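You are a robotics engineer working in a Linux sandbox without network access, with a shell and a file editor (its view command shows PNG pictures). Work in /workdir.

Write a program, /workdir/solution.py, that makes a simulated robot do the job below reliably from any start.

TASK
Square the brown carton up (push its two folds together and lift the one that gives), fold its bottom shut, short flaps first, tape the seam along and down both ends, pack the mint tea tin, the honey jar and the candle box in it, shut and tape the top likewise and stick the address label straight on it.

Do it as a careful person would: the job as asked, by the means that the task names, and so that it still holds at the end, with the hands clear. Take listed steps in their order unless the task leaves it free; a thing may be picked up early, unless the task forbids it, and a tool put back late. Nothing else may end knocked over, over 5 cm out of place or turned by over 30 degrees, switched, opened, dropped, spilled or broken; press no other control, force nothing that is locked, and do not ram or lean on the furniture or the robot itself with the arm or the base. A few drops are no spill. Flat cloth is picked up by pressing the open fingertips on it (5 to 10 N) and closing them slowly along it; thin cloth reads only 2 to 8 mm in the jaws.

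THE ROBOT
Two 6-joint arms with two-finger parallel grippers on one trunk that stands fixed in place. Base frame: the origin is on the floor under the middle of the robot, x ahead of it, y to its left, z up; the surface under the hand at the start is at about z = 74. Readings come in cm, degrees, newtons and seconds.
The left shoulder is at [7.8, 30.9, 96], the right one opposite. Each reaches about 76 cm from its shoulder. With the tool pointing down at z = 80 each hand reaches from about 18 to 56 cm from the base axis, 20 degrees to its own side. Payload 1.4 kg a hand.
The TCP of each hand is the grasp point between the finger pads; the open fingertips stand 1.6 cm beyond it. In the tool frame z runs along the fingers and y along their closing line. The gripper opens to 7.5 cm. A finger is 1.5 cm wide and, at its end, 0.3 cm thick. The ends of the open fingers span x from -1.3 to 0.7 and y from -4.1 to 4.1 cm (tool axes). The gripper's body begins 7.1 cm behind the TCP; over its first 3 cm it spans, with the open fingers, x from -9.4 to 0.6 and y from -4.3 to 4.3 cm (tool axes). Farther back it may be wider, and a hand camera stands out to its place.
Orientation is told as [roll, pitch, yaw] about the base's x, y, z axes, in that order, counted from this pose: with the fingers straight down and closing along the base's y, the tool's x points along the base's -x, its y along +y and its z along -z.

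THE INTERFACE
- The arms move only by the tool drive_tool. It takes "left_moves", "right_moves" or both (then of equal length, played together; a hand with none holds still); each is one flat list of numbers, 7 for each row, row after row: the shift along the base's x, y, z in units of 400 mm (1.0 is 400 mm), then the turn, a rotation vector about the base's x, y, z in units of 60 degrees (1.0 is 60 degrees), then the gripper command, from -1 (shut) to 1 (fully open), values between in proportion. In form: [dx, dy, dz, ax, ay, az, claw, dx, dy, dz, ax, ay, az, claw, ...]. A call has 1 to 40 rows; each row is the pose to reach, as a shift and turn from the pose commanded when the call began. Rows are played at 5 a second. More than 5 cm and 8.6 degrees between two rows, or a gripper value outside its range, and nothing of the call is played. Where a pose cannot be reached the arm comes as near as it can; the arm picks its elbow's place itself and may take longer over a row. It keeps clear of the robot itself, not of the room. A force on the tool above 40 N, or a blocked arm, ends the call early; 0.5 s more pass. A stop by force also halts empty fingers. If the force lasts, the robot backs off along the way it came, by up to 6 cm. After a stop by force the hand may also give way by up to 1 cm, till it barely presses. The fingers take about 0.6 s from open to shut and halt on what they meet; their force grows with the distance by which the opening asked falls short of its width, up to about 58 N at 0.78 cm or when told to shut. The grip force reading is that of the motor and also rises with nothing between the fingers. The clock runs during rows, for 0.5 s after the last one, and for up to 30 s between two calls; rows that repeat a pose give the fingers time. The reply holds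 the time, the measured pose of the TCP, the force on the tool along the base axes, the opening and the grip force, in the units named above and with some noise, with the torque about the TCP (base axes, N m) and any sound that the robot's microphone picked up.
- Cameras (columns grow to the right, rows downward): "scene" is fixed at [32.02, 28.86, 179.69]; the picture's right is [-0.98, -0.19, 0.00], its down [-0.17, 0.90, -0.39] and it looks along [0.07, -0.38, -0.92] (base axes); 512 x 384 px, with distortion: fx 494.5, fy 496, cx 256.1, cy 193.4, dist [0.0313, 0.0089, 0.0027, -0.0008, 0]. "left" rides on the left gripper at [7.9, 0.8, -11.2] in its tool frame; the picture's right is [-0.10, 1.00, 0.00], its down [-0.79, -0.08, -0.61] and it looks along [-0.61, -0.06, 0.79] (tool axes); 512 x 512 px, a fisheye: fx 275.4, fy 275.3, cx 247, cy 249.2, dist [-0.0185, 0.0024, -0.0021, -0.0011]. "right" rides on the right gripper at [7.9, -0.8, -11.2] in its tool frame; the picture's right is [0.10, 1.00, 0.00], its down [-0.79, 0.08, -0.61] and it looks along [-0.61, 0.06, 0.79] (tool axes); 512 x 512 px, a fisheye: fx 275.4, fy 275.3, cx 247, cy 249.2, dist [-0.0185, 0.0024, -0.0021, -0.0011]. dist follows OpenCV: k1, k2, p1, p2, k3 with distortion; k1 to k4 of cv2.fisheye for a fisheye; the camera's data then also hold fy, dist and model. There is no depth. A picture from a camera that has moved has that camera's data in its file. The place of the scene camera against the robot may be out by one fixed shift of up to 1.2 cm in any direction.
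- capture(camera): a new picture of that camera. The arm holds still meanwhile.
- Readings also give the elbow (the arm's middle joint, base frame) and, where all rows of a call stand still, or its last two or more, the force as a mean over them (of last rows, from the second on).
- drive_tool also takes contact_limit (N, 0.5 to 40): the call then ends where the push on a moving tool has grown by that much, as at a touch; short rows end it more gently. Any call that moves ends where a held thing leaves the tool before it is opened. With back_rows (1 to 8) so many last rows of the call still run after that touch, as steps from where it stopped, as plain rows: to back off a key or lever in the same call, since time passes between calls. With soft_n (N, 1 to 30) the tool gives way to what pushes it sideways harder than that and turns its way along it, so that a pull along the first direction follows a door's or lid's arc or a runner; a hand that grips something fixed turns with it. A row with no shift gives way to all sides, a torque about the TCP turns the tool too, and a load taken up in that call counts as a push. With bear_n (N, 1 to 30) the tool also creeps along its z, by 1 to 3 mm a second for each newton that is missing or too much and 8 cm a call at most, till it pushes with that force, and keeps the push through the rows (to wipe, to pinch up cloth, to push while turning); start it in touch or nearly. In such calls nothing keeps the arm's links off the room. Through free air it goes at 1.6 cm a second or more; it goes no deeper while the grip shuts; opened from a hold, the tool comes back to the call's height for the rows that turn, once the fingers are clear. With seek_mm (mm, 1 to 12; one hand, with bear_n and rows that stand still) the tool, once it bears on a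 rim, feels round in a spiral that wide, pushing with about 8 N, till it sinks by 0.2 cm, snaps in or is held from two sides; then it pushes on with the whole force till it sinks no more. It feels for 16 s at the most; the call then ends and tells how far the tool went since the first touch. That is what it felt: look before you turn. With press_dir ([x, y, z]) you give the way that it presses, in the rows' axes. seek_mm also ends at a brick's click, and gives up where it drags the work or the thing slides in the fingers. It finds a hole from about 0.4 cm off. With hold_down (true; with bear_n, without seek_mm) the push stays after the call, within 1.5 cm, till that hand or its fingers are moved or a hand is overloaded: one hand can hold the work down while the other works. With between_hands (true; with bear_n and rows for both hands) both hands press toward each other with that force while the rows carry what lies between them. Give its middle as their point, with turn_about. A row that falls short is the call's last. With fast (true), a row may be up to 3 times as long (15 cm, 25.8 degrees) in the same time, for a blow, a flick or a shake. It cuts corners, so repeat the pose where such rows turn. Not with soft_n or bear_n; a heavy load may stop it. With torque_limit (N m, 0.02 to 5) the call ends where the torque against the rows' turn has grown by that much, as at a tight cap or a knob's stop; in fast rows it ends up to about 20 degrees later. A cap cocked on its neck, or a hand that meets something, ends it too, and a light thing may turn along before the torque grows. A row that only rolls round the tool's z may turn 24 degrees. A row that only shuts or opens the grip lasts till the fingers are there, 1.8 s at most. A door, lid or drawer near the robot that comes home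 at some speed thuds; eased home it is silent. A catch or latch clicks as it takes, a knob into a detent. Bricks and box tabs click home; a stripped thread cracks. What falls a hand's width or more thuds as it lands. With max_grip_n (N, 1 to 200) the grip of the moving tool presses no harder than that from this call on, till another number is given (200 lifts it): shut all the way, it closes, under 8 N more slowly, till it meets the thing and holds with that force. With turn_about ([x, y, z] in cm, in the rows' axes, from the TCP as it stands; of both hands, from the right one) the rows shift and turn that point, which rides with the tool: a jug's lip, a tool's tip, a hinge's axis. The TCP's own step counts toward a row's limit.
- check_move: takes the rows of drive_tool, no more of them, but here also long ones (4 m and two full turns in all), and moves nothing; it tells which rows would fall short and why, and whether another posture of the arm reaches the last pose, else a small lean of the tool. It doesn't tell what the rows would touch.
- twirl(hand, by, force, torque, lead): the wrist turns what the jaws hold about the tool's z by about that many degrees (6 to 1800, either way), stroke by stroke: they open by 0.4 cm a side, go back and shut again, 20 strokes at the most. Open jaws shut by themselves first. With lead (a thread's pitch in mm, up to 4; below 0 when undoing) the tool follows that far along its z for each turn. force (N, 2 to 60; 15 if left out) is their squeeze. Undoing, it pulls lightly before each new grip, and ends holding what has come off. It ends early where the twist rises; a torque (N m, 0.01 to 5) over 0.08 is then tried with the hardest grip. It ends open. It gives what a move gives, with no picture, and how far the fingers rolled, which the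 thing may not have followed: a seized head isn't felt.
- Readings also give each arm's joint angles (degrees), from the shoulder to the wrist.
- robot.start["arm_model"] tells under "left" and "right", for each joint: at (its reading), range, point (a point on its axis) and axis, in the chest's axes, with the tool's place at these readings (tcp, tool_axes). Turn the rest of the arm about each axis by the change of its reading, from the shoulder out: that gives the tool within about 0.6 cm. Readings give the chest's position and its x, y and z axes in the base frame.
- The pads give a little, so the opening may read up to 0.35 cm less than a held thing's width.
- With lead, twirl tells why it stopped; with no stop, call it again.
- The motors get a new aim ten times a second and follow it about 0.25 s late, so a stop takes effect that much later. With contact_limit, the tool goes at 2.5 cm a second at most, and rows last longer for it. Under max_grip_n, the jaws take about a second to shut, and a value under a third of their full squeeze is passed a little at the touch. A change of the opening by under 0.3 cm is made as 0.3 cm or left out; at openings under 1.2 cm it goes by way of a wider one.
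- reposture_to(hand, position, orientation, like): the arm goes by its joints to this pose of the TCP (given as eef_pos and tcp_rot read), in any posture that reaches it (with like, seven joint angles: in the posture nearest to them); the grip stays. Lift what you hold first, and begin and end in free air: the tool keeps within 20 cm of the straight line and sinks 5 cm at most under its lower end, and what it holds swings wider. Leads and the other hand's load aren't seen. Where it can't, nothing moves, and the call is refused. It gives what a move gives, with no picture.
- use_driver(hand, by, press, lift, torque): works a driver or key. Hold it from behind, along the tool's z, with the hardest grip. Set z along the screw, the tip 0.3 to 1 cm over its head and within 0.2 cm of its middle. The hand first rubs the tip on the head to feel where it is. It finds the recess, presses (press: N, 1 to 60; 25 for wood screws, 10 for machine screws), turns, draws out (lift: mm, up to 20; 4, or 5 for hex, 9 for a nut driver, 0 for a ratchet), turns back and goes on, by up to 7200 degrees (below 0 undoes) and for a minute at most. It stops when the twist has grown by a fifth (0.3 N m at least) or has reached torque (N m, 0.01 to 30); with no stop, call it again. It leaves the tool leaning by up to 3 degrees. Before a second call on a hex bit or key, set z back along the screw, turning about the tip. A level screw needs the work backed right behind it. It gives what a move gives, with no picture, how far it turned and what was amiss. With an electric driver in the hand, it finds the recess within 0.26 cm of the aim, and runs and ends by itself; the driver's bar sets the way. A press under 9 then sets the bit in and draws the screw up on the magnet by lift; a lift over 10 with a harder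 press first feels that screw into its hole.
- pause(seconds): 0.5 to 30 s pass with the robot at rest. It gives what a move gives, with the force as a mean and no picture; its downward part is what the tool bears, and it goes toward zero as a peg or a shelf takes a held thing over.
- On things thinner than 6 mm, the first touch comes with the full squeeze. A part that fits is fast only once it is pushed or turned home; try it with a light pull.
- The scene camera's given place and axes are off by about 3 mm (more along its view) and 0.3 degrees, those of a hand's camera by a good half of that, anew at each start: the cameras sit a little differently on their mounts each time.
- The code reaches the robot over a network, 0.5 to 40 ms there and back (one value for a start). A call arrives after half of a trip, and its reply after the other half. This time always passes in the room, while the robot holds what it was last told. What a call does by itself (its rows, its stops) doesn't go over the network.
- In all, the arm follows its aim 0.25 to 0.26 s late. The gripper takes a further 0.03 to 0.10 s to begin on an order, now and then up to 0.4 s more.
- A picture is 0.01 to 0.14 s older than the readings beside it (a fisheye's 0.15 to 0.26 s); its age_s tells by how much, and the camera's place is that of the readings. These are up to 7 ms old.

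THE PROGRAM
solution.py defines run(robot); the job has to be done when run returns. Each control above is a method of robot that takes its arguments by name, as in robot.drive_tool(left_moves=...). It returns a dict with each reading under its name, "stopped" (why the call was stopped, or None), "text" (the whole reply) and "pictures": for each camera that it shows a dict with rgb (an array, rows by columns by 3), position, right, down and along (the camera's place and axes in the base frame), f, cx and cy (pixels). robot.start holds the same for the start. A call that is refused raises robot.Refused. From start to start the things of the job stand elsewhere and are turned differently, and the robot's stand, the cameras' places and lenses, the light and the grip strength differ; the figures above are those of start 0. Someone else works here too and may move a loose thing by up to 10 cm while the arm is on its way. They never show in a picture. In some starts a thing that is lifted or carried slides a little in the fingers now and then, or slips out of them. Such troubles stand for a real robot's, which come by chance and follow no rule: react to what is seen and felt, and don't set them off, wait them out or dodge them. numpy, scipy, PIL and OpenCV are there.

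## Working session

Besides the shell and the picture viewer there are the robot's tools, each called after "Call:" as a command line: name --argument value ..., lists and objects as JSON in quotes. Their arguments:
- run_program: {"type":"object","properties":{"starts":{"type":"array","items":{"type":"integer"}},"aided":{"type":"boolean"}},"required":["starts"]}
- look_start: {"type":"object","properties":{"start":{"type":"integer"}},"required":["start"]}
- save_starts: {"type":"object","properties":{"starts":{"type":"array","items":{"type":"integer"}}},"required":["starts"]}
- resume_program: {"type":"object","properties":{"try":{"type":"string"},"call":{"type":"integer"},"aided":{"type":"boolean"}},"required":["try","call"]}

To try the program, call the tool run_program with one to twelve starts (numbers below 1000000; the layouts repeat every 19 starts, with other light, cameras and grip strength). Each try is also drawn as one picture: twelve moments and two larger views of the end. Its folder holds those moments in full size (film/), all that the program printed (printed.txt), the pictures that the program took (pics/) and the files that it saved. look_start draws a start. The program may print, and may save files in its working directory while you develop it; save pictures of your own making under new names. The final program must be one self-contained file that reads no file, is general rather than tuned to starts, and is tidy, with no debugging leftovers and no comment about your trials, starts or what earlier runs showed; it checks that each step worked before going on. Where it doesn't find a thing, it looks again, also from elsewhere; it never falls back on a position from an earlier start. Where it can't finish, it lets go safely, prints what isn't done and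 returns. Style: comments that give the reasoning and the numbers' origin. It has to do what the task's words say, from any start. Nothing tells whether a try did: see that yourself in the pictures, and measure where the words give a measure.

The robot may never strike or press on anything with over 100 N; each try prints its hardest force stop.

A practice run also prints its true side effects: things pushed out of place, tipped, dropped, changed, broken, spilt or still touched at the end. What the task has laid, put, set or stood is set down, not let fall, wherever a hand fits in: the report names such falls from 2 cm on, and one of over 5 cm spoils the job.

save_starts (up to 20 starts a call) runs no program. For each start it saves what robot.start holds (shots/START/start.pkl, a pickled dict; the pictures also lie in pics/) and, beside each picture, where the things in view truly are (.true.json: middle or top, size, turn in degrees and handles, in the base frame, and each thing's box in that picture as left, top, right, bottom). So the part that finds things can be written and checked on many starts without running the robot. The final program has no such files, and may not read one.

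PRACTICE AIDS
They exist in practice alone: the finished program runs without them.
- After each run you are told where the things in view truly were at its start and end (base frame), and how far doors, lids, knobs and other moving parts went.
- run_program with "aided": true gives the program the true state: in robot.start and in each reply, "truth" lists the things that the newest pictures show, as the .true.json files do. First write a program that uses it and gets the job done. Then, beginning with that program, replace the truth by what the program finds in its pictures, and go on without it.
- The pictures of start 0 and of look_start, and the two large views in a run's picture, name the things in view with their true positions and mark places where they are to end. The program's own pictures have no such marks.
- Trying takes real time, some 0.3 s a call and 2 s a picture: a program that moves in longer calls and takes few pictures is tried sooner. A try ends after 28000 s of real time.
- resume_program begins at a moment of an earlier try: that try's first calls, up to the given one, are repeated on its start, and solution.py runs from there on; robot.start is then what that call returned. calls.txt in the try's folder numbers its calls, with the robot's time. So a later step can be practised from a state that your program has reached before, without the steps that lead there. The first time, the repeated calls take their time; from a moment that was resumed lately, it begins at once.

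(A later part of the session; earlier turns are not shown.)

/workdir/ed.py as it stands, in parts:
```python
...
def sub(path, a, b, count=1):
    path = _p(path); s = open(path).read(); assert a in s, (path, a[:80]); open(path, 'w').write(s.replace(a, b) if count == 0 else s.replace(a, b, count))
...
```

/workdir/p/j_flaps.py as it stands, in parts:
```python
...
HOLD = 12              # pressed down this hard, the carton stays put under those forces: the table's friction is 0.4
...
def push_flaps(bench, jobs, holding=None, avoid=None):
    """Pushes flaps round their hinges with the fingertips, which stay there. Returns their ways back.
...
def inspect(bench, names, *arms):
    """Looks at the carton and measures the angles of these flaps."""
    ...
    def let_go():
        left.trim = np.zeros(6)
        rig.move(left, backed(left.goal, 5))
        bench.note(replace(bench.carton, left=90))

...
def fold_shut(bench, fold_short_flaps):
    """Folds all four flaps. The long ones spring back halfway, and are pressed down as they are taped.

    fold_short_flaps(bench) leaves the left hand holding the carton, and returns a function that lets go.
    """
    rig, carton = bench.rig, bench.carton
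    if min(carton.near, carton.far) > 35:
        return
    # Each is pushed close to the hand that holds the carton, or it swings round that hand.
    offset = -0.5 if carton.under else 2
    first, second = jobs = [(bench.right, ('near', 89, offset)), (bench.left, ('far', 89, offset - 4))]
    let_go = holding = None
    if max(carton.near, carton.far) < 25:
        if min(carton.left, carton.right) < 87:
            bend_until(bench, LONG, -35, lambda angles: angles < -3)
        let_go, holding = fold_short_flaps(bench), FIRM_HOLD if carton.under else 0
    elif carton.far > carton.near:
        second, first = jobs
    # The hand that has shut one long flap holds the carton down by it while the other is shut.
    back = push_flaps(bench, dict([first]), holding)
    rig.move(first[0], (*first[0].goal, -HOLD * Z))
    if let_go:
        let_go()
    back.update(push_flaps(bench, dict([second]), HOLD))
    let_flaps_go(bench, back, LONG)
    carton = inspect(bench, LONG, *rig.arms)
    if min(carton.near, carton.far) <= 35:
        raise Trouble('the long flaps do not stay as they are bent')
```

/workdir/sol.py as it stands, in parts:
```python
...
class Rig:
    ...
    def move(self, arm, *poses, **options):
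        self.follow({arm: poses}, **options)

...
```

```bash
cd /workdir && cat p/g_bench.py && cat p/n_run.py
```

```text
# ---------------------------------------------------------------- the bench: what is known about the table

class Bench:
    """The robot with what it has seen of the table."""

    def __init__(self, rig):
        self.rig, self.left, self.right = rig, rig.left, rig.right
        self.things = {}         # by name, all that stands on the table
        self.homes = {}          # the same as it was first seen
        self.gun_place = None    # where the tape gun lies between its uses
        self.doubts = []         # how else the carton may stand, while a step is under way
        self.failures = 0        # of the step that is under way
        self.views = []          # the latest look
        self.bare = None         # for each square cm, the distance to the table's edge or to something unknown

    @property
    def carton(self):
        return self.things['carton']

    def note(self, thing):
        self.things[thing.name] = thing
        return thing

    def others(self, *names):
        return [thing for thing in self.things.values() if thing.name not in names]

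    def space(self, *without):
        return Space(BODY + [TABLE_TOP] + boxes_of(self.others(*without)))

    def bare_at(self, points):
        x, y = np.clip(np.round(points[..., :2] - (10, -90)).astype(int), 0, (69, 139)).T
        return self.bare[x, y].T

    def view(self, arm, target, space, way=None, distance=36.0):
        """A hand camera's picture of the target, if possible from this direction."""
        rig = self.rig
        space = space.beside(rig.other(arm))
        blockers = link_boxes(-arm.side, rig.other(arm).q, 0) + BODY

        def poses(x):
            sight = rz(x[:, 0]) @ ry(90 + x[:, 1])
            # The fingers cover the picture's lower half; what lies 12 degrees off the tool's axis is in the clear.
            R = sight @ rz(x[:, 2]) @ ry(12)
            eye = target - sight[..., 2] * x[:, 3:]
            return eye - R @ (EYE * (1, arm.side, 1)), R, eye

        def cost(x):
            p, R, eye = poses(x)
            q = arm.solve(p, R)[0]
            wish = ((x[:, 3] - distance) / 6) ** 2 + (norm(q - arm.aim) / 120) ** 2
            wish += 12 * (1 - unit(eye - target) @ (Z if way is None else unit(way)))
            line = target + np.linspace(0.2, 1, 6)[:, None, None] * (eye - target)
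            return posture_cost(arm, p, R, arm.grip, space, wish + 5 * (box_distance(line, blockers).min(0) < 4), room=4, keep=120)

        x, least = search(cost, (-180, 25, -180, 0.7 * distance), (180, 90, 180, 1.4 * distance), 2500, 3)
        if least > 200:
            raise Trouble(f'the {arm.name} camera cannot be brought to bear')
        p, R, _ = poses(x[None])
        travel(rig, arm, (p[0], R[0]), space, hold=3)
        return rig.capture(arm.name)

    def look(self, model, *arms, aim=False, least=0.25, **more):
        """Finds a thing that should be where the model has it, but may have been moved by a hand's breadth.

        The first pictures are taken from where the arms stand, unless aim is set. more: other fields to fit.
        """
        doubts, others = [guess for guess in self.doubts if guess.name == model.name], self.others(model.name)
        for way, turn in ((Z + 0.5 * Y, 30), (Z - 0.5 * X, 60), (Z + 0.5 * X, 90)):
            space = self.space(model.name).plus(boxes_of([model, *doubts]))
            cameras = [self.view(arm, model.at(), space, way * (1, arm.side, 1)) if aim else self.rig.capture(arm.name) for arm in arms]
            self.views = [View(camera, self.rig) for camera in cameras + [self.rig.capture('scene')]]
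            found, score = locate(self.views, model, 0, 8, others, **more)
            fits = [locate(self.views, model, 12, turn, others, **more)]
            fits += [locate(self.views, guess, 12, turn, others, skew=min(guess.skew / 4, 12)) for guess in doubts]
            moved, better = max(fits, key=lambda fit: fit[1])
            if better > score + 0.05:
                found, score = moved, better
            report(self, model, found, score, fits)  # DEV
            if score > least:
                self.doubts = [] if doubts else self.doubts
                return self.note(found)
            aim = True
        raise Trouble(f'the {model.name} is not to be seen')

    def settle_doubt(self, **more):
        """Looks whether the carton has come to stand as was hoped, or in one of the other ways."""
        hoped, *self.doubts = *self.doubts, self.carton
        self.note(hoped)
        return self.look(hoped, *self.rig.arms, aim=True, **more)

    def approach(self, name, poses, gap, **more):
        """Brings the hands to poses(thing), {arm: pose}, and sees from there where the thing is now."""
        for _ in range(4):
            thing = self.things[name]
            planned = poses(thing)
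            bring(self.rig, planned, self.space(), gap, hold=3)
            seen = self.look(thing, *planned, **more)
            there = all(norm(arm.goal[0] - pose[0]) < 0.1 for arm, pose in planned.items())
            if there and norm(seen.at() - thing.at()) < 1.5 and abs(seen.yaw - thing.yaw) < 9:
                return seen
        raise Trouble(f'the {name} does not stay where it is')

    def best_place(self, thing, wish, give, room, extra=lambda places: 0):
        """The thing at the place (x, y, yaw) that comes nearest to the wish and leaves it room.

        give: by how much each may miss the wish at a cost of 1. room: balls, in the thing's frame and with their height
        above the table, that have to be free; those on the table also have to lie on its bare top.
        """
        boxes = BODY + boxes_of(self.others(thing.name))

        def cost(places):
            points = point_of(*places.T[:2], TABLE)[:, None] + room[:, :3] @ rz(-places[:, 2])
            lack = np.maximum(room[:, 3] - box_distance(points, boxes), 0).max(1)
            off = np.maximum(1 - self.bare_at(points[:, room[:, 2] == 0]) / 2, 0).mean(1)
            return norm((places - wish) / give) ** 2 + 9 * lack ** 2 + 40 * off + extra(places)

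        (x, y, yaw), _ = search(cost, vec(*wish) - 4 * vec(*give), vec(*wish) + 4 * vec(*give), 1500, 4)
        print('  place', thing.name, fmt((x, y, yaw)), 'cost %.1f' % _)  # DEV
        return replace(thing, x=x, y=y, yaw=yaw)

    def survey_pictures(self, way):
        """Pictures of each arm's side of the table, from this direction."""
        cameras = []
        for arm, targets in ((self.left, ((36, 16), (42, -8))), (self.right, ((40, -26), (38, -54)))):
            cameras += [self.view(arm, vec(*target, TABLE + 3), UNSEEN, way, 42) for target in targets]
            park(self.rig, arm, UNSEEN)
        return cameras

    def find_all(self, cameras):
        """Finds everything, in the parts of the table that the arms can work in. The last four cameras look from above."""
        rig, views = self.rig, [View(camera, self.rig) for camera in cameras]

        def find(model, where, far, turn, least=0.3, **more):
            guess = replace(model, **dict(zip(('x', 'y', 'yaw'), where)))
            region = guess.at() + grid([-1, 0, 1], [-1, 0, 1], [0]) * far * 0.7
            # Each part of the region is searched in the views that show it best.
            sights = np.array([view.camera.p - region for view in views])
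            quality = [view.sees(region, []) for view in views] * unit(sights)[..., 2] / norm(sights)
            best = [views[i] for i in np.unique(np.argsort(-quality, 0)[:2])]
            found = locate(best, guess, far, turn, self.others(model.name), **more)[0]
            found, score = locate(views, found, 0, min(turn, 10), self.others(model.name), **more)
            if score < least:
                raise Trouble(f'the {model.name} is not to be seen')
            return self.note(found)

        # Matching pictures with one another leaves the height of the whole open by a centimetre or two; the label settles it.
        label = find(LABEL, (50, 14, 0), 24, 50, z=2)
        drop = Z * (label.z - TABLE)
        rig.scene_shift, rig.left.shift, rig.right.shift = rig.scene_shift - drop, rig.left.shift - drop, rig.right.shift - drop
        for camera in cameras:
            camera.place(rig)
        self.note(replace(label, z=TABLE))
        find(LEAFLET, (60, -17, 0), 20, 20)
        find(GUN, (40, -54, 0), 22, 50)
        find(Carton(0, 0, 0, FLAT, lying=1), (38, -24, -95), 20, 40, least=0.2)
        candles, tin = find(CANDLES, (36, 16, 0), 26, 90), find(TIN, (36, 16, 0), 26, 45)
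        middle, row = (candles.at() + tin.at()) / 2, candles.at() - tin.at()
        jar = find(JAR, (*middle[:2], 0), 12, 0, least=0.25)
        # The tray's rim hardly shows against the table, but the goods stand in a row along its middle.
        find(TRAY, (jar.x, jar.y, math.degrees(math.atan2(row[1], row[0]))), 0, 5, least=0)
        self.map_table(views)
        self.homes = dict(self.things)

    def map_table(self, views):
        """Bare table is what looks like wood from some side, or lies under a known thing."""
        cells = grid(range(10, 80), range(-90, 50), [TABLE]).reshape(70, 140, 3)
        wood = np.sort([view.tint_match(cells, 0)[0] for view in views], 0)[-2] > 0.55
        known = box_distance(cells + Z, boxes_of(self.others('carton'))) < 2.5
        bare = cv2.morphologyEx(np.uint8((wood | known) & (cells[..., 0] > 16)), cv2.MORPH_CLOSE, np.ones((3, 3)))
        self.bare = cv2.distanceTransform(np.pad(bare, 1), cv2.DIST_L2, 3)[1:-1, 1:-1]
# ---------------------------------------------------------------- the job

def bottom_place(bench):
    # There has to be room for the carton to be sheared both ways, and behind it for a hand and for it to be tipped over.
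    room = [grid([-15, 15], [-5, 5], [3, 20]), grid([-11, -4, 4, 11], [14], [0.1]), grid([-11, -4, 4, 11], [19], [13])]
    return work_place(bench, Carton(0, 0, 0), balls(np.vstack(room), 2))


def top_place(bench):
    room = rectangle(0, 0, 15, LENGTH + 8, WIDTH + 8, 4)[:, 0]
    return work_place(bench, Carton(0, 0, 0, under=90), balls(room, 4))


def leeway(bench):
    """How far the carton may stand from its place while its flaps are bent. After a failure, that may have been too far."""
    return 2.2 if bench.failures else 4


def square_up(bench):
    open_carton(bench)
    stand_up(bench, bottom_place(bench))
    set_square(bench)


def fold_short_bottom_flaps(bench):
    """They are bent far into the carton, so that they stay level and the long ones can pass over them."""
    bend_until(bench, SHORT, 156, lambda angles: angles >= 87)
    return carry(bench, bottom_place(bench), [bench.left])


def fold_bottom(bench):
    if bench.carton.lying or abs(bench.carton.skew - 90) > 6:
        square_up(bench)
    # Squeezed across its corners, a limp carton would go out of square.
    (stand_up if bench.carton.limp else slide)(bench, bottom_place(bench), leeway(bench))
    fold_shut(bench, fold_short_bottom_flaps)


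def turn_over(bench):
    if not bench.carton.under:
        slide(bench, bottom_place(bench))
        tip_over(bench)
    stand_up(bench, packing_place(bench, bench.left))


def spread_flaps(bench):
    """Bends the flaps outward, to make room for the hand."""
    stand_up(bench, packing_place(bench, bench.left), leeway(bench) + 2)
    for names in LONG, SHORT:
        bend_until(bench, names, -58, lambda angles: angles < -18)


def fold_top(bench):
    carton = inspect(bench, (), *bench.rig.arms)
    nearest = min((packing_place(bench, arm) for arm in bench.rig.arms), key=lambda place: norm(place.at() - carton.at()))
    slide(bench, nearest, leeway(bench))
    # From here on the fingers bear on the flaps over the goods, and need not keep clear of those.
    bench.note(replace(bench.carton, contents=()))
    fold_shut(bench, fold_short_top_flaps)


def put_gun_back(bench):
    move_gun(bench, bench.homes[GUN.name])


STEPS = {'make room beside the carton': lambda bench: lay_gun_aside(bench, flat_place(bench)),
         'open the carton': open_carton,
         'square it up': square_up,
         'fold its bottom': fold_bottom,
         'tape its bottom': lambda bench: tape_seam(bench, bottom_place),
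         'turn it over': turn_over,
         'spread its top flaps': spread_flaps,
         **{f'pack the {good.name}': lambda bench, name=good.name: pack(bench, name) for good in GOODS},
         'fold the top': fold_top,
         'tape the top': lambda bench: tape_seam(bench, top_place),
         'lay the label on': lay_label,
         'press the label down': press_label}


def survey(robot):
    """Calibrates the arms and finds all things. If one is missing, it looks again from other sides."""
    rig = Rig(robot)
    cameras = calibration_views(rig)
    fit_rig(rig, cameras)
    for way in (Z, Z - 0.4 * X, Z + 0.4 * Y):
        bench = Bench(rig)
        try:
            cameras += bench.survey_pictures(way)
            bench.find_all(cameras)
            return bench
        except Trouble as trouble:
            print(f'An attempt to find all things failed: {trouble}.')
            last = trouble
    raise last


def attempt(bench, name, step):
    """Runs a step. Each step starts from what it sees, so after a failure it can be run again."""
    for bench.failures in range(5):
        try:
            if bench.failures:
                withdraw(bench)
            if bench.doubts:
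                bench.settle_doubt(skew=8)
            if bench.failures and not bench.carton.lying and not bench.carton.taped:
                find_carton_again(bench)
            return step(bench)
        except Trouble as trouble:
            print('  !! RETRY', trouble, [f.name for f in traceback.extract_tb(trouble.__traceback__)][1:])  # DEV
            print(f'An attempt to {name} failed: {trouble}.')
            last = trouble
    with suppress(Trouble):
        withdraw(bench)
    raise last


def run(robot):
    try:
        bench = survey(robot)
    except Trouble as trouble:
        print(f'Nothing is done: {trouble}.')
        return
    # The gun goes back even if the parcel could not be finished.
    for steps in STEPS, {'put the tape gun back': put_gun_back}:
        for number, (name, step) in enumerate(steps.items()):
            try:
                attempt(bench, name, step)
            except Trouble as trouble:
                print(f'Not done: {", ".join(list(steps)[number:])}. Reason: {trouble}.')
                break
    with suppress(Trouble):
        withdraw(bench)
```

```bash
cd /workdir && cat seq.py q9.py s1.py x1.py && cat p/z_dev.py && cat runs/149_start4030/printed.txt
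```

```text
import sys, glob, re
for d in sys.argv[1:]:
    pics = iter(f.split('_')[-1][0] for f in sorted((f for f in glob.glob(f'runs/{d}/pics/*.png') if '/000_' not in f), key=lambda f: int(f.split('/')[-1].split('_')[0])))
    s = ''; n = 0
    for l in open(f'runs/{d}/calls.txt'):
        w = l.split()
        if not w[0].isdigit(): continue
        k = int(w[0])
        if w[3] == 'drive_tool': n += 1
        elif w[3] == 'capture':
            if n: s += f' {n}' + (f'<{k}>' if n > 3 else ''); n = 0
            s += next(pics, '?')
        elif w[3] != 'check_move': s += ' ' + w[3][:4].upper()
        if len(w) > 4: s += ' !' + ' '.join(w[4:])
    print(d, s)
import sys, glob, cv2, numpy as np
d = sys.argv[1]; want = [int(a) for a in sys.argv[3:]]; n=int(sys.argv[2])
files = iter(sorted((f for f in glob.glob(f'runs/{d}/pics/*.png') if '/000_' not in f), key=lambda f: int(f.split('/')[-1].split('_')[0])))
at = {int(l.split()[0]): next(files) for l in open(f'runs/{d}/calls.txt') if l.split()[0].isdigit() and l.split()[3] == 'capture'}
ks = [k for k in at if any(a <= k <= b for a, b in zip(want[::2], want[1::2]))]; print(ks)
ims=[]
for k in ks:
    im=np.zeros((512,512,3),np.uint8); a=cv2.imread(at[k]); im[:len(a)]=a; cv2.putText(im,str(k),(5,20),0,0.7,(0,255,255),2); ims.append(im[:400])
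while len(ims)%n: ims.append(0*ims[0])
out=np.vstack([np.hstack(ims[i:i+n]) for i in range(0,len(ims),n)]); s=min(1,1600/out.shape[1])
cv2.imwrite('v/a.png',cv2.resize(out,None,fx=s,fy=s,interpolation=cv2.INTER_AREA))
DSTEPS = dict(zip('aside open square bottom tape over spread tin jar candles top tape2 label press back'.split(), [*STEPS.values(), put_gun_back]))
def dev_steps(bench, first, last='back'):
    names = list(DSTEPS)
    for k in names[names.index(first):names.index(last) + 1]: attempt(bench, k, DSTEPS[k]); mark(bench, k)
    if last == 'back': withdraw(bench)
def dev_main(robot):
    bench = dev_survey(robot); mark(bench, 'survey'); dev_steps(bench, 'aside')
exec(open('/workdir/s1.py').read())
def dev_main(robot):
    gun_case = robot.start['clock'] > 500
    bench = resume(robot, '143_start10/state_survey.pkl' if gun_case else '146_start4017/state_square.pkl')
    for a in bench.rig.arms: a.read(robot.start); a.rest(); a.grip = 0; bench.rig.restate(a)
    if gun_case:
        G = globals(); mg = G['move_gun']; G['move_gun'] = lambda *a: None; lay_gun_aside(bench, flat_place(bench)); G['move_gun'] = mg
        c = bench.note(Carton(38.5, -21, -56, left=90, right=90, near=90, far=90))
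        (g, Gr), (p, R), thing = WORK_GRIPS[0], gun_pose(c, *SIGHTING), bench.gun_place
        x, y, _ = p - R @ Gr.T @ g
        bench.note(replace(thing, x=x, y=y, yaw=thing.yaw + rotvec(R @ Gr.T @ thing.R.T)[2]))
    name = 'tape' if gun_case else 'bottom'
    def step(bench):
        if not bench.failures: raise Trouble('as before')
        if bench.failures > 2: raise RuntimeError('enough')
        DSTEPS[name](bench)
    attempt(bench, name, step); mark(bench, name)
# ---------------------------------------------------------------- DEV ONLY
import re, pickle, sys, time, contextlib, traceback, os
np.set_printoptions(precision=1, suppress=True, linewidth=200)
Arm.amends = np.zeros(3)
class Dev:
    n = 0; truth = {}; fresh = {}; pics = []; calls = 0; reply = {'text': ''}
def note_truth(reply):
    Dev.fresh = {t['name'].replace('brown carton ', ''): t for t in reply.get('truth', [])}; Dev.truth.update(Dev.fresh)
def fmt(v, d=1): return ' '.join(f'{x:.{d}f}' for x in v)
def flaps_text():
    T = Dev.fresh; sh = lambda k: ''.join(w[0].upper() if w == 'back' else w[0] for w in k.split()[:2])
    out = [f"{sh(k)}={t['now']:.0f}" for k, t in sorted(T.items(), key=lambda k: k[0].split()[1:]) if 'now' in t and 'flap' in k and abs(t['now']) > 1.5 and not ('bottom' in k and abs(t['now'] - 90) < 0.5)]
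    for k in ('left wall', 'right wall', 'back wall'):
        if k in T: out.append('th=%.0f' % (T[k]['now'] if k[0] != 'b' else 180 - T[k]['now'])); break
    if 'brown carton' in T: t = T['brown carton']; out.append(f"{fmt(t['centre'])} y{t['yaw']:.0f} t{t['tilt']}")
    return ' '.join(out)
class Spy:
    def __init__(s, robot): Dev.last = robot.start; s.r = robot; s.start = robot.start; s.Refused = robot.Refused; note_truth(robot.start)
    def __getattr__(s, k):
        def call(**kw):
            r = getattr(s.r, k)(**kw); Dev.n += 1
            if k != 'check_move': note_truth(r); Dev.reply = r
            if k == 'drive_tool': Dev.last = r
            return r
        return call
_drive, _capture = Rig.drive, Rig.capture
def drive(self, part, options):
    try: _drive(self, part, options)
    except Unreachable as e: Dev.reply = dict(Dev.last, text='', stopped='UNREACHABLE ' + re.sub(r'(, \d+)+|; another.*', '', str(e))); raise
    finally:
        extra = [l for l in Dev.reply['text'].split('\n') if not l.startswith(('clock', 'left_', 'right_', 'chest', 'left joints', 'right joints'))]
        print(f'[{Dev.n}]', ' | '.join(f"{a.name[0]} {fmt(a.goal[0] + a.goal[1] @ TIP)} e {fmt(a.lag)} F {fmt(Dev.reply[a.name + '_force'], 0)}" + (f' gap {a.gap}' if abs(a.gap - a.grip) > 0.15 else '') for a in part[0]), '|', flaps_text(), *(['!!', Dev.reply['stopped'], *extra] if extra or Dev.reply['stopped'] else []))
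def capture(self, name):
    c = _capture(self, name); c.truth = dict(Dev.truth); c.fresh = set(Dev.fresh); c.n = Dev.n; Dev.pics.append(c); return c
Rig.drive, Rig.capture = drive, capture
class Pickler(pickle.Pickler):
    def persistent_id(s, o):
        if isinstance(o, Spy): return 'robot'
        if isinstance(o, type) and o.__name__ in globals() and globals()[o.__name__] is o and o.__module__ == __name__: return 'class:' + o.__name__
def save(obj, path):
    with open(path, 'wb') as f: Pickler(f).dump(obj)
def load(path, robot=None):
    with open(path, 'rb') as f:
        u = pickle.Unpickler(f); u.persistent_load = lambda k: robot if k == 'robot' else globals()[k[6:]]; return u.load()
def resume(robot, pattern):
    import glob
    def off(f):
        b = load(f, robot)[0]; return sum(norm(a.reading[0] - robot.start[a.name + '_eef_pos']) for a in b.rig.arms)
    f = min(glob.glob('/workdir/runs/' + pattern), key=off); print('RESUME', f, off(f)); bench, Dev.n, Dev.truth = load(f, robot); Dev.start = int(re.search(r'start(\d+)', f)[1])
    if not hasattr(bench, 'gun_place'): bench.gun_place = bench.things['tape gun']
    return bench
TRUE = {'mint tea tin': ('mint tea tin', 0, 90), 'honey jar': ('honey jar', 0, 1e-3), 'candle box': ('candle box', 0, 180), 'tray': ('gift tray', 0, 180), 'label': ('address label', 90, 360), 'label on the carton': ('address label', 90, 180), 'tape gun': ('red tape gun', 0, 360)}
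def true_carton(T):
    for a, b in (('left wall', 'right wall'), ('brown carton', 'back wall')):
        if a in T and b in T and 'brown carton' in T: return (vec(*T[a]['centre']) + T[b]['centre']) / 2, T['brown carton']['yaw']
def error_of(t, T):
    if t.name == 'carton':
        c = true_carton(T)
        if c: return vec(*(t.at() - c[0]), wrap(t.yaw - c[1], 180))
    elif t.name in TRUE and TRUE[t.name][0] in T:
        k, dy, period = TRUE[t.name]; x, y, _ = t.at(*t.middle) if t.tip else t.at(); return vec(x - T[k]['centre'][0], y - T[k]['centre'][1], 0, wrap(t.yaw - T[k]['yaw'] - dy, period))
def report(bench, model, found, score, fits):
    e = error_of(found, Dev.truth); g = getattr(bench, 'gauge', 0)
    print('  LOOK', found.name, fmt((found.x, found.y, found.yaw)), ('skew %.0f' % found.skew if found.name == 'carton' else ''), 'moved', fmt((found.x - model.x, found.y - model.y, found.yaw - model.yaw)), 'score %.2f' % score, *['(%.2f)' % f[1] for f in fits[1:]], 'err', '?' if e is None else fmt(e - g))
    for c in Dev.pics[-len(bench.views):]: c.found = found
def report_fits(bench, fits, scores):
    t = Dev.truth.get(fits[0][0].name)
    print('  FITS', fits[0][0].name, *[f'| tip {f.tip} {fmt(f.at(*f.middle))} y{f.yaw:.0f} e{s:.2f} c{c - s:.2f}' for (f, s), c in zip(fits, scores)], '' if t is None else f"| TRUE {fmt(t['centre'])} y{t['yaw']:.0f} t{t['tilt']}", f'<{Dev.n}>')
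    views, bench.views = bench.views, []; save((bench, fits[0][0].name, t), f'fits_{Dev.n}.pkl'); bench.views = views
def mark(bench, name):
    views, bench.views = bench.views, []; save((bench, Dev.n, Dev.truth), f'state_{name}.pkl'); bench.views = views
    print('MARK', name, 'call', Dev.n, 'cpu %.0f' % time.process_time(), 'clock', Dev.reply.get('clock') if isinstance(Dev.reply, dict) else '')
def dev_survey(robot):
    bench = survey(robot)
    E = {k: error_of(t, Dev.truth) for k, t in bench.things.items()}; E = {k: e for k, e in E.items() if e is not None}
    bench.gauge = np.median(list(E.values()), 0) * (1, 1, 0, 0) if E else 0
    print('gauge', bench.gauge, *[f'| {k[:3]} {fmt(e - bench.gauge)}' for k, e in E.items()])
    return bench
def run(robot):
    t = time.time()
    with open('out.txt', 'w', buffering=1) as f, contextlib.redirect_stdout(f):
        try: dev_main(Spy(robot))
        except Exception: traceback.print_exc(file=f); sys.stderr.write('EXC\n')
    for c in Dev.pics: c.rgb = c.mask = None
    save(Dev.pics, 'pics.pkl'); print('wall', round(time.time() - t), 'cpu', round(time.process_time()))
def true_roller(bench):
    T = Dev.fresh; g = T.get('red tape gun'); c = bench.carton
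    pair = next(((a, b) for a, b in (('left wall', 'right wall'), ('brown carton', 'back wall')) if a in T and b in T), None)
    if g is None or 'brown carton' not in T: return None
    R = rz(c.yaw + wrap(T['brown carton']['yaw'] - c.yaw, 180))
    if pair: mid = (vec(*T[pair[0]]['centre']) + T[pair[1]]['centre']) / 2
    else: d = vec(*T['brown carton']['centre']); s = np.sign((c.at() - d) @ R[:, 1]); mid = d + R @ vec(0.35, 7.63 * s, 0)
    G = bench.right.pose[1] @ WORK_GRIPS[c.under][1].T; a = unit(vec(*g['centre']) - g['handles'][0]); b = G @ unit(vec(9.36, 1.75, 0))
    return (vec(*g['centre']) + turned(np.degrees(np.cross(b, a))) @ G @ vec(14, -4.9, 0) - mid) @ R
def show_roller(stroke, want, press, pull):
    bench = stroke.bench; t = true_roller(bench); G = bench.carton.R.T @ bench.right.pose[1] @ WORK_GRIPS[bench.carton.under][1].T
    h = ' '.join(l[7:] for l in Dev.reply['text'].split('\n') if l.startswith('heard'))
    print(f'<{Dev.n}>', fmt(want[::2]), 'F', fmt((press, pull)), '| is', fmt(stroke.roller), 'L%.0f' % np.degrees(np.arctan2(-G[2, 0], G[0, 0])), 'a%.1f' % stroke.aside, '| T', '?' if t is None else fmt(t), h)
_play = Rig.play
def trace(rows=3, every=0, cams=('scene',)):
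    """plays in short calls, with pictures"""
    def play(self, all_rows, **o):
        n = len(next(iter(all_rows.values())))
        if not rows or len(all_rows) < Dev.trace_arms: return _play(self, all_rows, **o)
        for k, i in enumerate(range(0, n, rows)):
            _play(self, {a: own[i:i + rows] for a, own in all_rows.items()}, **o)
            if every and k % every == 0:
                for c in cams: self.capture(c)
    Rig.play = play
Dev.trace_arms = 2
An attempt to tape its bottom failed: the tape gun does not roll along the carton.
An attempt to fold the top failed: the long flaps do not stay as they are bent.
An attempt to fold the top failed: the long flaps do not stay as they are bent.
```

```bash
cd /workdir && python3 seq.py 149_start4030 | fold -w 200; cat p/e_things.py
```

```text
149_start4030  2s 1l 1l 1l 1l 1l 1l 1l 1l 1l 1l 1l 1l 1l 1l 1l 1l 2r 1r 1r 1r 1r 1r 1r 1r 1r 1r 1r 1r 1r 1r 1r 1r 2l 1l 2r 1r 2rs 11<148>rs 3rls PAUS 17<194>l 1rs 3ls 1ls 10<231>l 1rs 2lrs PAUS 17<278
>l 1rs PAUS 40<364>l 1rs 3ls PAUS 58<494>l 1rs 2lrs 15<536>l 1rs 3rs 10<569>lls 5<582>l 58<699>rs 5<711>l 1rs 2l 1l 1r 2r 1r 1r 1rs 2rs 10<768>lls 4<779>l 57<894>rs 4<904>l 1l 1r 3rs 12<943>l 1rs 3rs 
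10<976>l 1rs PAUS 21<1024>r 1ls PAUS 24<1078>l 1rs 2rs 9<1107>rs 4<1117>rs 2rs 8<1141>rs 7<1157>rs 2ls 11<1187>ls 7<1203>ls 1l 1rs PAUS 46<1305>rs PAUS 57<1422>l 1rs 3l 1rs 1l 1rs 3lrs 18<1490>l 1rs P
AUS 45<1586>l 1rs 1l 1rs 3l 1rs 1l 1rs 3lrs 22<1669>l 1rs PAUS 43<1761>l 1rs 4<1774>lrs 14<1805>l 1rs 2rs 10<1836>lls 6<1851>l 58<1968>rs 5<1980>l 1l 1r 1l 1rs 2ls 2ls 16<2038>ls 3rs 8<2064>rs 1rs 12<
2094>rs
# ---------------------------------------------------------------- what the things look like

# Colours as brightness, log(red/green) and log(green/blue), each against the table's, as the pictures show them.
TINTS = {'red': (-0.35, 0.72, -0.13), 'crimson': (-0.35, 0.58, -0.33), 'orange': (-0.2, 0.2, 0.48), 'gold': (0.05, -0.08, 0.33),
         'green': (-0.85, -0.5, 0), 'white': (0.45, -0.21, -0.28), 'black': (-0.5, -0.22, -0.31), 'honey': (-0.1, 0.2, 0.9)}
TINT_SPREAD = vec(0.45, 0.14, 0.18)


def rectangle(u, v, z, length, width, step=2.5):
    """Points along a level rectangle and its direction there, as an array of (point, direction)."""
    corners = vec(u, v, z) + vec((-1, -1, 0), (1, -1, 0), (1, 1, 0), (-1, 1, 0)) * vec(length, width, 0) / 2
    marks = []
    for a, b in zip(corners, np.roll(corners, -1, 0)):
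        count = max(1, round(norm(b - a) / step))
        marks += [(a + (b - a) * t, unit(b - a)) for t in (np.arange(count) + 0.5) / count]
    return np.array(marks)


def ring(u, v, z, radius, count=14):
    turns = rz(np.arange(count) * 360 / count)
    return np.stack([vec(u, v, z) + turns[..., 0] * radius, turns[..., 1]], 1)


def posts(length, width, *heights):
    return np.array([(point, Z) for point in grid([-length / 2, length / 2], [-width / 2, width / 2], heights)])


def point_of(x, y, z):
    return np.stack(np.broadcast_arrays(x, y, z), -1)


@dataclass
class Thing:
    """A rigid thing, in its own frame: u along it, v across it and the height above the table.

    Its place may be given by arrays, for as many places at once.
    """
    name: str
    solids: list       # boxes that fill it
    marks: list        # its sharp edges, as (point, direction)
    spots: dict        # colour: points that show this colour from most sides
    x: float = 0
    y: float = 0
    yaw: float = 0
    z: float = TABLE
    tip: float = 0     # 90 if it has toppled over toward u

    @property
    def R(self):
        return rz(self.yaw) @ ry(self.tip)

    @property
    def middle(self):
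        return self.solids[0][0]

    def at(self, u=0.0, v=0.0, z=0.0):
        return point_of(self.x, self.y, self.z) + self.R @ vec(u, v, z)

    def placed(self, points):
        return self.at()[..., None, :] + points @ np.swapaxes(self.R, -1, -2)

    def boxes(self):
        return [(self.at(*centre), self.R @ R, half) for centre, R, half in self.solids]

    def edges(self, pick=slice(None)):
        marks = np.vstack(self.marks)[pick]
        return self.placed(marks[:, 0]), marks[:, 1] @ np.swapaxes(self.R, -1, -2)


# All sizes are measured in the pictures. The goods stand on the tray's floor, 0.6 cm above the table.
TIN = Thing('mint tea tin', [box((0, 0, 4), (5, 5, 6.8))],
            [rectangle(0, 0, 7.35, 4.9, 4.9, 1.3), rectangle(0, 0, 6.2, 5, 5), rectangle(0, 0, 0.6, 4.8, 4.8), posts(4.8, 4.8, 2, 3.5, 5)],
            {'green': grid([-1.9, 1.9], [-1.9, 1.9], [1.3, 5.3]), 'gold': grid([-1.5, 1.5], [-1.5, 1.5], [7.3])})
JAR = Thing('honey jar', [box((0, 0, 3.8), (4.5, 4.5, 6.4), rz(turn)) for turn in (0, 45)],
            [ring(0, 0, 7, 2.35), ring(0, 0, 5.8, 2.45), ring(0, 0, 0.6, 2.45)],
            {'gold': ring(0, 0, 7, 1.7, 8)[:, 0], 'orange': ring(0, 0, 5, 2.3, 6)[:, 0]})
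# A jar that has toppled shows its sides as lines, and the honey at both ends of its paper band.
HONEY = grid([-1.5], [-1.7, 0, 1.7], [1.1, 3, 5, 5.4])
LYING_JAR = replace(JAR, marks=[ring(0, 0, 7, 2.3), ring(0, 0, 5.9, 2.3), ring(0, 0, 0.7, 2.2), posts(0, 5.1, 1.6, 2.4, 3.2, 4, 4.8)],
                    spots={'gold': grid([-1.5], [-1.5, 0, 1.5], [6.6]), 'orange': HONEY, 'honey': HONEY})
CANDLES = Thing('candle box', [box((0, 0, 3.1), (9, 4.6, 5))],
                [rectangle(0, 0, 5.6, 9, 4.6, 1.5), rectangle(0, 0, 0.6, 9, 4.6), posts(9, 4.6, 1.8, 3.1, 4.4)],
                {'crimson': grid([-3.7, -1.2, 1.2, 3.7], [-1.6, 1.6], [1.5, 5])})
TRAY = Thing('tray', [box((0, 0, 0.7), (22, 14, 1.4))], [rectangle(0, 0, 0.8, 21.3, 13.4, 1.5)], {})
# The label lies on its feeder and stands 2.4 cm out over its near end.
LABEL = Thing('label', [box((2.6, 0, 3.7), (11.8, 12, 7.4)), box((0, 0, 7.3), (11.4, 7.6, 0.3))], [rectangle(0, 0, 7.5, 11.4, 7.6, 1)],
              {'white': grid([-5.2, -1.5, 2, 5.2], [-3.3, 3.3], [7.5]), 'black': grid([0, 3.5, 7.2], [-4.9, 4.9], [4, 7.3])})
STUCK_LABEL = Thing('label on the carton', [], [rectangle(0, 0, 0, 11.4, 7.6, 1)], {'white': LABEL.spots['white'] * (1, 1, 0)})
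# The tape gun lies on its side: handle, roll and roller.
GUN = Thing('tape gun', [box((-9.1, -1.65, 2.9), (12.4, 2.4, 3.2)), box((11, -3.2, 2.9), (8.5, 4, 5.6), rz(-35))]
            + [box((3.65, 1.05, 2.9), (10, 4.3, 5), rz(turn)) for turn in (0, 45, 90, 135)],
            [rectangle(-9.1, -1.65, 4.25, 12.2, 2, 1.5), rectangle(-9.1, -1.65, 1.5, 12.2, 2, 1.5), ring(3.65, 1.05, 5.4, 5.3, 20),
             ring(3.65, 1.05, 5.4, 3.7), ring(3.65, 1.05, 0.6, 5.3), ring(13.9, -4.8, 5.7, 1.05, 8)],
            {'red': np.vstack([grid([-14, -11, -8, -5], [-1.65], [2.2, 3.8]), ring(3.65, 1.05, 5.4, 2.3, 4)[:, 0]]),
             'orange': ring(3.65, 1.05, 5, 4.6, 8)[:, 0]})
# The leaflet leans back on its stand; its place is the middle of its foot.
LEAFLET = Thing('leaflet', [box(ry(30.6) @ Z * 15.2, (1, 42, 30.6), ry(30.6))], [rectangle(-15.4, 0, 0, 30, 41.9) @ ry(120.6).T], {})

# The carton between the middle planes of its board.
LENGTH, WIDTH, HEIGHT, FLAP, BOARD = 22.05, 15.3, 9.6, 7.6, 0.35
FLAT = 3.5             # the angle between its walls as it lies flat
SHORT, LONG = ('left', 'right'), ('near', 'far')
# Points on its panels' edges: the panel, how far along each of its two sides, and which side the edge runs along.
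# The hinges are left to the walls, and the corners to the long walls.
CARTON_MARKS = np.array([(panel, s, t, 1) for panel in range(12) for t in (1, -1)[:1 + (panel < 4)]
                         for s in np.linspace(-0.85, 0.85, 5 if panel % 4 < 2 else 7)]
                        + [(panel, s, t, 2) for panel in range(2, 12) for s in (1, -1) for t in (-0.6, 0, 0.6)])


@dataclass
class Carton:
    """u runs to its right end, v to its far wall and w to the end that is up. Lying, that end faces the robot.

    Its place and angles may be given by arrays, for as many cartons at once.
    """
    x: float
    y: float
    yaw: float
    skew: float = 90       # the angle between its walls
    left: float = 0        # the flaps at the end that is up: 0 in line with their walls and 90 shut
    right: float = 0
    near: float = 0
    far: float = 0
    under: float = 0       # all flaps at the other end
    lying: float = 0       # 1 on its near wall, 0 on its end, and between these while it is turned
    taped: bool = False    # whether the end that is up is taped shut
    contents: tuple = ()   # boxes that fill what is packed, in its own frame
    name = 'carton'
    spots = {}

    @property
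    def R(self):
        return rz(self.yaw) @ rx(90 * self.lying)

    @property
    def limp(self):
        """Whether it has neither a shut bottom nor folded short flaps to keep it square."""
        return not self.under and min(self.left, self.right) < 80

    def at(self, u=0.0, v=0.0, w=0.0):
        on_wall, on_end = 0.2 + WIDTH / 2 * sin(self.skew), HEIGHT / 2 + max(0.2, FLAP * cos(self.under))
        z = on_wall * sin(90 * self.lying) + on_end * cos(90 * self.lying)
        return point_of(self.x, self.y, TABLE + z) + self.R @ vec(u, v, w)

    def slid(self, u):
        return replace(self, x=self.x + u * cos(self.yaw), y=self.y + u * sin(self.yaw))

    def wall(self, name):
        """The middle of a wall, half its length as a vector, and its inward normal."""
        R = self.R
        along, across = R[..., 0] * LENGTH / 2, apply(R, rz(self.skew)[..., 0]) * WIDTH / 2
        side = -1 if name in ('left', 'near') else 1
        if name in SHORT:
            return self.at() + side * along, across, side * unit(np.cross(R[..., 2], across))
        return self.at() + side * across, along, -side * R[..., 1]

    def flap(self, name, angle, end=1):
        """The middle of a flap's hinge, the flap's direction from there, and the direction in which it folds."""
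        middle, _, inward = self.wall(name)
        up, angle = end * self.R[..., 2], np.asarray(angle)[..., None]
        # The short flaps fold in under the long ones, so their hinges lie a board's thickness lower.
        hinge = middle + up * (HEIGHT / 2 - 0.4 * (name in SHORT))
        return hinge, up * cos(angle) + inward * sin(angle), inward * cos(angle) - up * sin(angle)

    def panels(self):
        """The walls, the upper flaps and the other flaps, each as its middle and half of each of its sides."""
        walls, flaps = [], {1: [], -1: []}
        for name in SHORT + LONG:
            middle, along, _ = self.wall(name)
            walls += [middle, along, self.R[..., 2] * (HEIGHT / 2 - 0.4 * (name in SHORT))]
            for end, angle in ((1, getattr(self, name)), (-1, self.under)):
                hinge, out, _ = self.flap(name, angle, end)
                flaps[end] += [hinge + out * FLAP / 2, along - unit(along) * 0.2, out * FLAP / 2]
        vectors = np.stack(np.broadcast_arrays(*walls, *flaps[1], *flaps[-1]), -2)
        return vectors.reshape(*vectors.shape[:-2], 12, 3, 3)

    def boxes(self):
        board = [(middle, np.column_stack([unit(a), unit(b), unit(np.cross(a, b))]), vec(norm(a), norm(b), BOARD / 2))
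                 for middle, a, b in self.panels()]
        return board + [(self.at(*centre), self.R @ R, half) for centre, R, half in self.contents]

    def edges(self, pick=slice(None)):
        panel, s, t, way = CARTON_MARKS[pick].T
        panels, panel = self.panels(), panel.astype(int)
        points = panels[..., panel, 0, :] + s[:, None] * panels[..., panel, 1, :] + t[:, None] * panels[..., panel, 2, :]
        return points, unit(panels)[..., panel, way.astype(int), :]


def boxes_of(things):
    return [solid for thing in things for solid in thing.boxes()]
```

```bash
cd /workdir && ls -t runs/*/state_candles.pkl | head -20; python3 q9.py 149_start4030 4 1203 1430
```

```text
runs/141_start3058/state_candles.pkl
runs/141_start3052/state_candles.pkl
runs/141_start3077/state_candles.pkl
runs/141_start3042/state_candles.pkl
runs/141_start3048/state_candles.pkl
runs/141_start3040/state_candles.pkl
runs/141_start3056/state_candles.pkl
runs/138_start3020/state_candles.pkl
runs/138_start3038/state_candles.pkl
runs/138_start3034/state_candles.pkl
runs/138_start3028/state_candles.pkl
runs/138_start3026/state_candles.pkl
runs/138_start3024/state_candles.pkl
runs/138_start3030/state_candles.pkl
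runs/136_start3039/state_candles.pkl
runs/136_start3020/state_candles.pkl
runs/136_start3033/state_candles.pkl
runs/136_start3025/state_candles.pkl
runs/136_start3027/state_candles.pkl
runs/136_start3029/state_candles.pkl
[1203, 1204, 1207, 1210, 1211, 1305, 1306, 1422, 1425, 1426]
```

View /workdir/v/a.png

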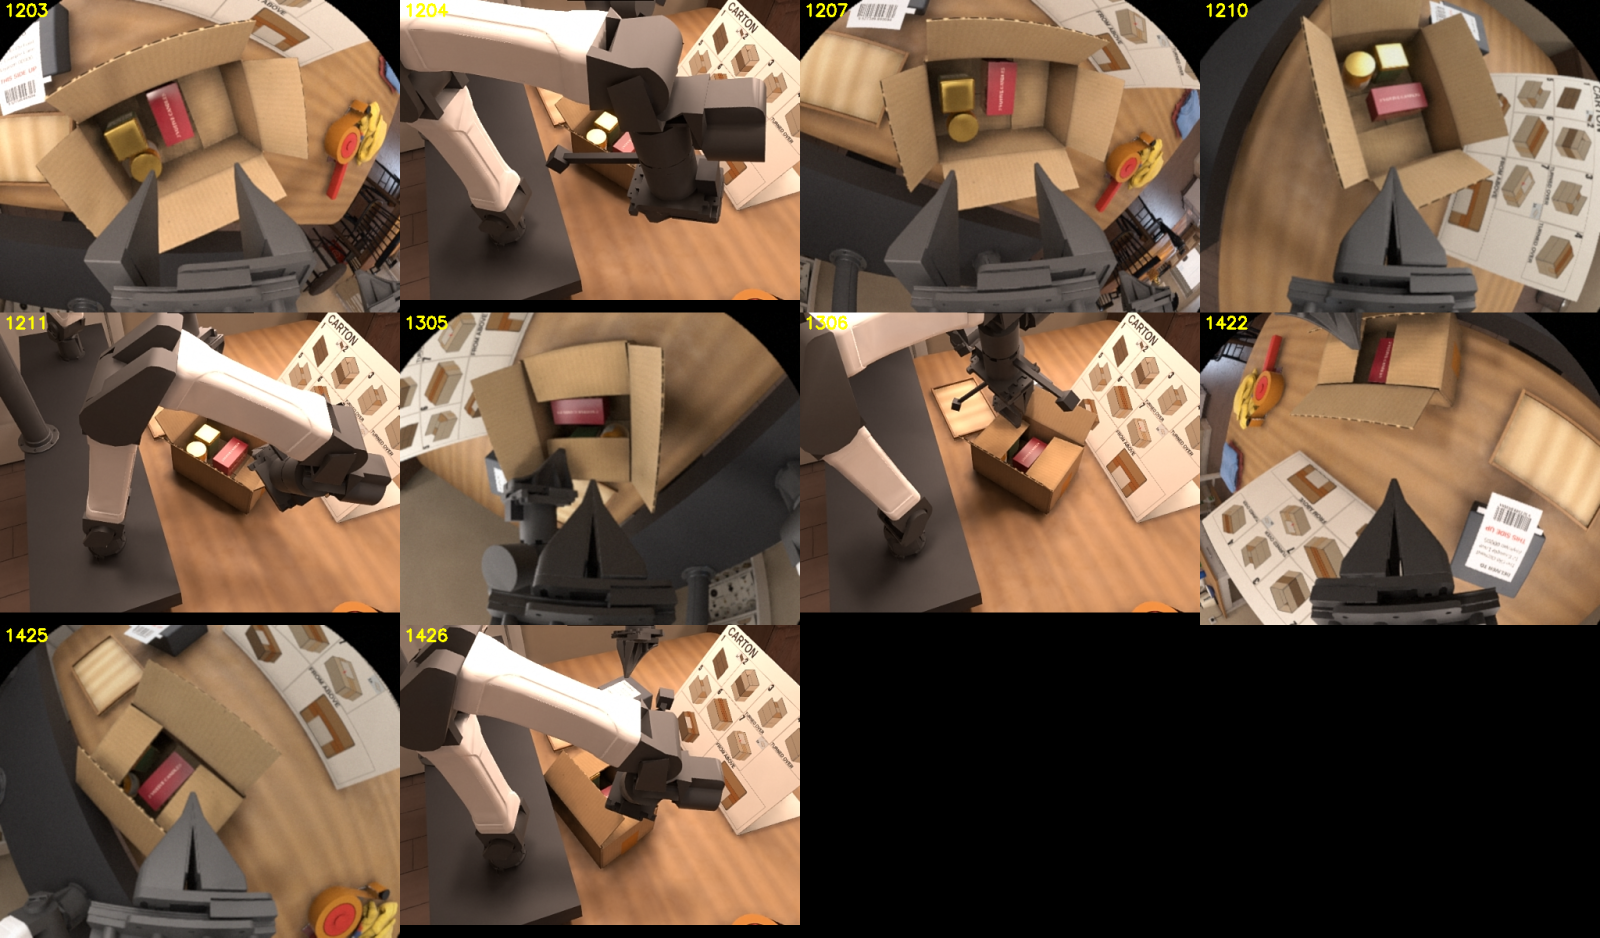

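```bash
cd /workdir && cp -r p p_bak_149 && cat > /tmp/e.py <<'EOF'
import sys; sys.path.insert(0, '/workdir')
from ed import *
sub('j_flaps', """    first, second = jobs = [(bench.right, ('near', 89, offset)), (bench.left, ('far', 89, offset - 4))]
""", """    first, second = jobs = {bench.right: ('near', 89, offset), bench.left: ('far', 89, offset - 4)}
""")
sub('j_flaps', """    back = push_flaps(bench, dict([first]), holding)
    rig.move(first[0], (*first[0].goal, -HOLD * Z))
    if let_go:
        let_go()
    back.update(push_flaps(bench, dict([second]), HOLD))
""", """    back = push_flaps(bench, {first: jobs[first]}, holding)
    rig.move(first, (*first.goal, -HOLD * Z))
    if let_go:
        let_go()
    # That push turns the carton a little, and the hand that held it may have bent the other flap outward.
    inspect(bench, jobs[second][:1], second)
    back.update(push_flaps(bench, {second: jobs[second]}, HOLD))
""")
EOF
cat ed.py; python3 /tmp/e.py; diff p/j_flaps.py p_bak_149/j_flaps.py; grep -n "def carry" -A48 p/i_square.py; grep -n "def flap_angle" -A22 p/f_see.py
```

```text
import os
def _p(path): return '/workdir/p/' + path if os.path.exists('/workdir/p/' + path) else '/workdir/' + path
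def sub(path, a, b, count=1):
    path = _p(path); s = open(path).read(); assert a in s, (path, a[:80]); open(path, 'w').write(s.replace(a, b) if count == 0 else s.replace(a, b, count))
def cut(path, start, end, new):
    """replaces from the start marker up to (not including) the end marker; end None: to the file's end"""
    path = _p(path); s = open(path).read(); i = s.index(start); j = len(s) if end is None else s.index(end, i + 1)
    open(path, 'w').write(s[:i] + new + s[j:])
316:def carry(bench, place, arms):
317-    """Takes the carton by its far long flap, the upper one as it lies, and stands it at this place with that end up.
318-
319-    The hand keeps its hold; returns a function that lets go.
320-    """
321-    rig, plan = bench.rig, []
322-
323-    def state(carton, x, share):
324-        """x[4] and x[5]: the flap's bend as the carton lies and as it stands, which spares the wrist its extremes."""
325-        bent = replace(carton, far=-x[..., 4]) if carton.lying else carton
326-        return part_way(bent, dict(x=place.x, y=place.y, yaw=place.yaw, lying=0, far=x[..., 5] if carton.lying else carton.far), share)
327-
328-    def pose(carton, x, share, back=0):
329-        if share:
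330-            return pinch(state(carton, x, share), 'far', x, 0, back)
331-        return pinch(carton, 'far', x, state(carton, x, 0).far - carton.far, back)
332-
333-    def hover(carton):
334-        def cost(arm, x):
335-            space = bench.space('carton').beside(rig.other(arm))
336-            # Held beside its centre of mass, the carton would turn in the jaws.
337-            total = norm((x[:, [0, 1, 4, 5]] - (WIDTH / 2 * cos(carton.skew), 0, 0, 0)) / (2, 25, 14, 6)) ** 2
338-            total += 2 * (3.5 - x[:, 3]) + cramp(x) + jam(x, bench.failures) * (bench.failures > 1 or not carton.lying)
339-            for share, up, back in (0, 0, 0), (0, 0, 6), (1, 0, 0), (1, 0, 6), (0.25, 4, 0), (0.5, 4, 0), (0.75, 4, 0), (1, 4, 0):
340-                p, R = pose(carton, x, share, back)
341-                work = () if up else state(carton, x[0], share).boxes()[:7]
342-                total = posture_cost(arm, p + up * carton.lying * Z, R, 4, space.plus(work=work), total, 1.5)
343-            return total
344-
345-        plan[:] = arm, x = best_hand(arms, cost, (-6, -50, -1, 2.4, 5, 0), (7, 50, 1, 3.5, 48, 15), 'take the carton by its flap')
346-        return {arm: pose(carton, x, 0, 6)}
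347-
348-    def let_go():
349-        rig.jaws(arm, 3)
350-        rig.move(arm, pose(carton, x, 1, 6), step=1.5)
351-
352-    for arm in rig.arms:
353-        park(rig, arm, bench.space())
354-    carton = bench.approach('carton', hover, gap=6)
355-    arm, x = plan
356-    take_flaps(rig, lambda back: {arm: pose(carton, x, 0, back)})
357-    bench.doubts = [carton] if carton.lying else []
358-    bench.note(replace(state(carton, x, 1), far=0 if carton.lying else carton.far))
359-    way = [pose(carton, x, share) for share in np.linspace(0.01, 1, 10)]
360-    rig.move(arm, *[(p + Z * min(4, 2 + i) * carton.lying, R) for i, (p, R) in enumerate(way)], step=1.5)
361-    rig.settle(arm)
362-    # Jaws that shut at an angle to the flap hold it about a centimetre nearer to its edge.
363-    rig.move(arm, raised(way[-1], 1.2 * carton.lying), step=0.6, hold=2)
364-    return let_go
155:def flap_angle(views, carton, name, low, high):
156-    """The angle in this range at which the pictures show the flap's edges best, and its score."""
157-    panel = 4 + (SHORT + LONG).index(name)
158-    angles = np.arange(low, high + 1, 1.5)
159-    points, directions = replace(carton, **{name: angles}).edges(CARTON_MARKS[:, 0] == panel)
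160-    boxes = [solid for i, solid in enumerate(carton.boxes()) if i != panel]
161-    others = np.delete(carton.panels(), panel, 0)
162-    outlines = others[:, None, 0] + rectangle(0, 0, 0, 2, 2, 0.1)[:, 0, :2] @ others[:, 1:]
163-    found = seen = 0
164-    for view in views:
165-        # An edge counts for little where another panel explains it.
166-        worth = cv2.polylines(np.full_like(view.free, view.ONE), np.int32(view.camera.project(outlines) + 0.5), True, 0.3 * view.ONE, 5)
167-        weights = view.sees(points.reshape(-1, 3), boxes).reshape(len(angles), -1) * view.read(worth, view.camera.project(points))
168-        found, seen = found + (view.edge_match(points, directions, 2) * weights).sum(1), seen + weights.sum(1)
169-    score = found / np.maximum(seen, 0.4 * len(views) * points.shape[1])
170-    # Where the pictures show little, the angle that was expected is the likelier one.
171-    best = (score + 0.12 * np.exp(-((angles - getattr(carton, name)) / 15) ** 2)).argmax()
172-    return angles[best], score[best]Traceback (most recent call last):
  File "/tmp/e.py", line 3, in <module>
    sub('j_flaps', """    first, second = jobs = [(bench.right, ('near', 89, offset)), (bench.left, ('far', 89, offset - 4))]
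    ~~~^^^^^^^^^^^^^^^^^^^^^^^^^^^^^^^^^^^^^^^^^^^^^^^^^^^^^^^^^^^^^^^^^^^^^^^^^^^^^^^^^^^^^^^^^^^^^^^^^^^^^^^^^^^^^^^^^^^^^^
    """, """    first, second = jobs = {bench.right: ('near', 89, offset), bench.left: ('far', 89, offset - 4)}
    ^^^^^^^^^^^^^^^^^^^^^^^^^^^^^^^^^^^^^^^^^^^^^^^^^^^^^^^^^^^^^^^^^^^^^^^^^^^^^^^^^^^^^^^^^^^^^^^^^^^^^^^^^^^
    """)
    ^^^^
  File "/workdir/ed.py", line 4, in sub
    path = _p(path); s = open(path).read(); assert a in s, (path, a[:80]); open(path, 'w').write(s.replace(a, b) if count == 0 else s.replace(a, b, count))
                         ~~~~^^^^^^
FileNotFoundError: [Errno 2] No such file or directory: '/workdir/j_flaps'
```

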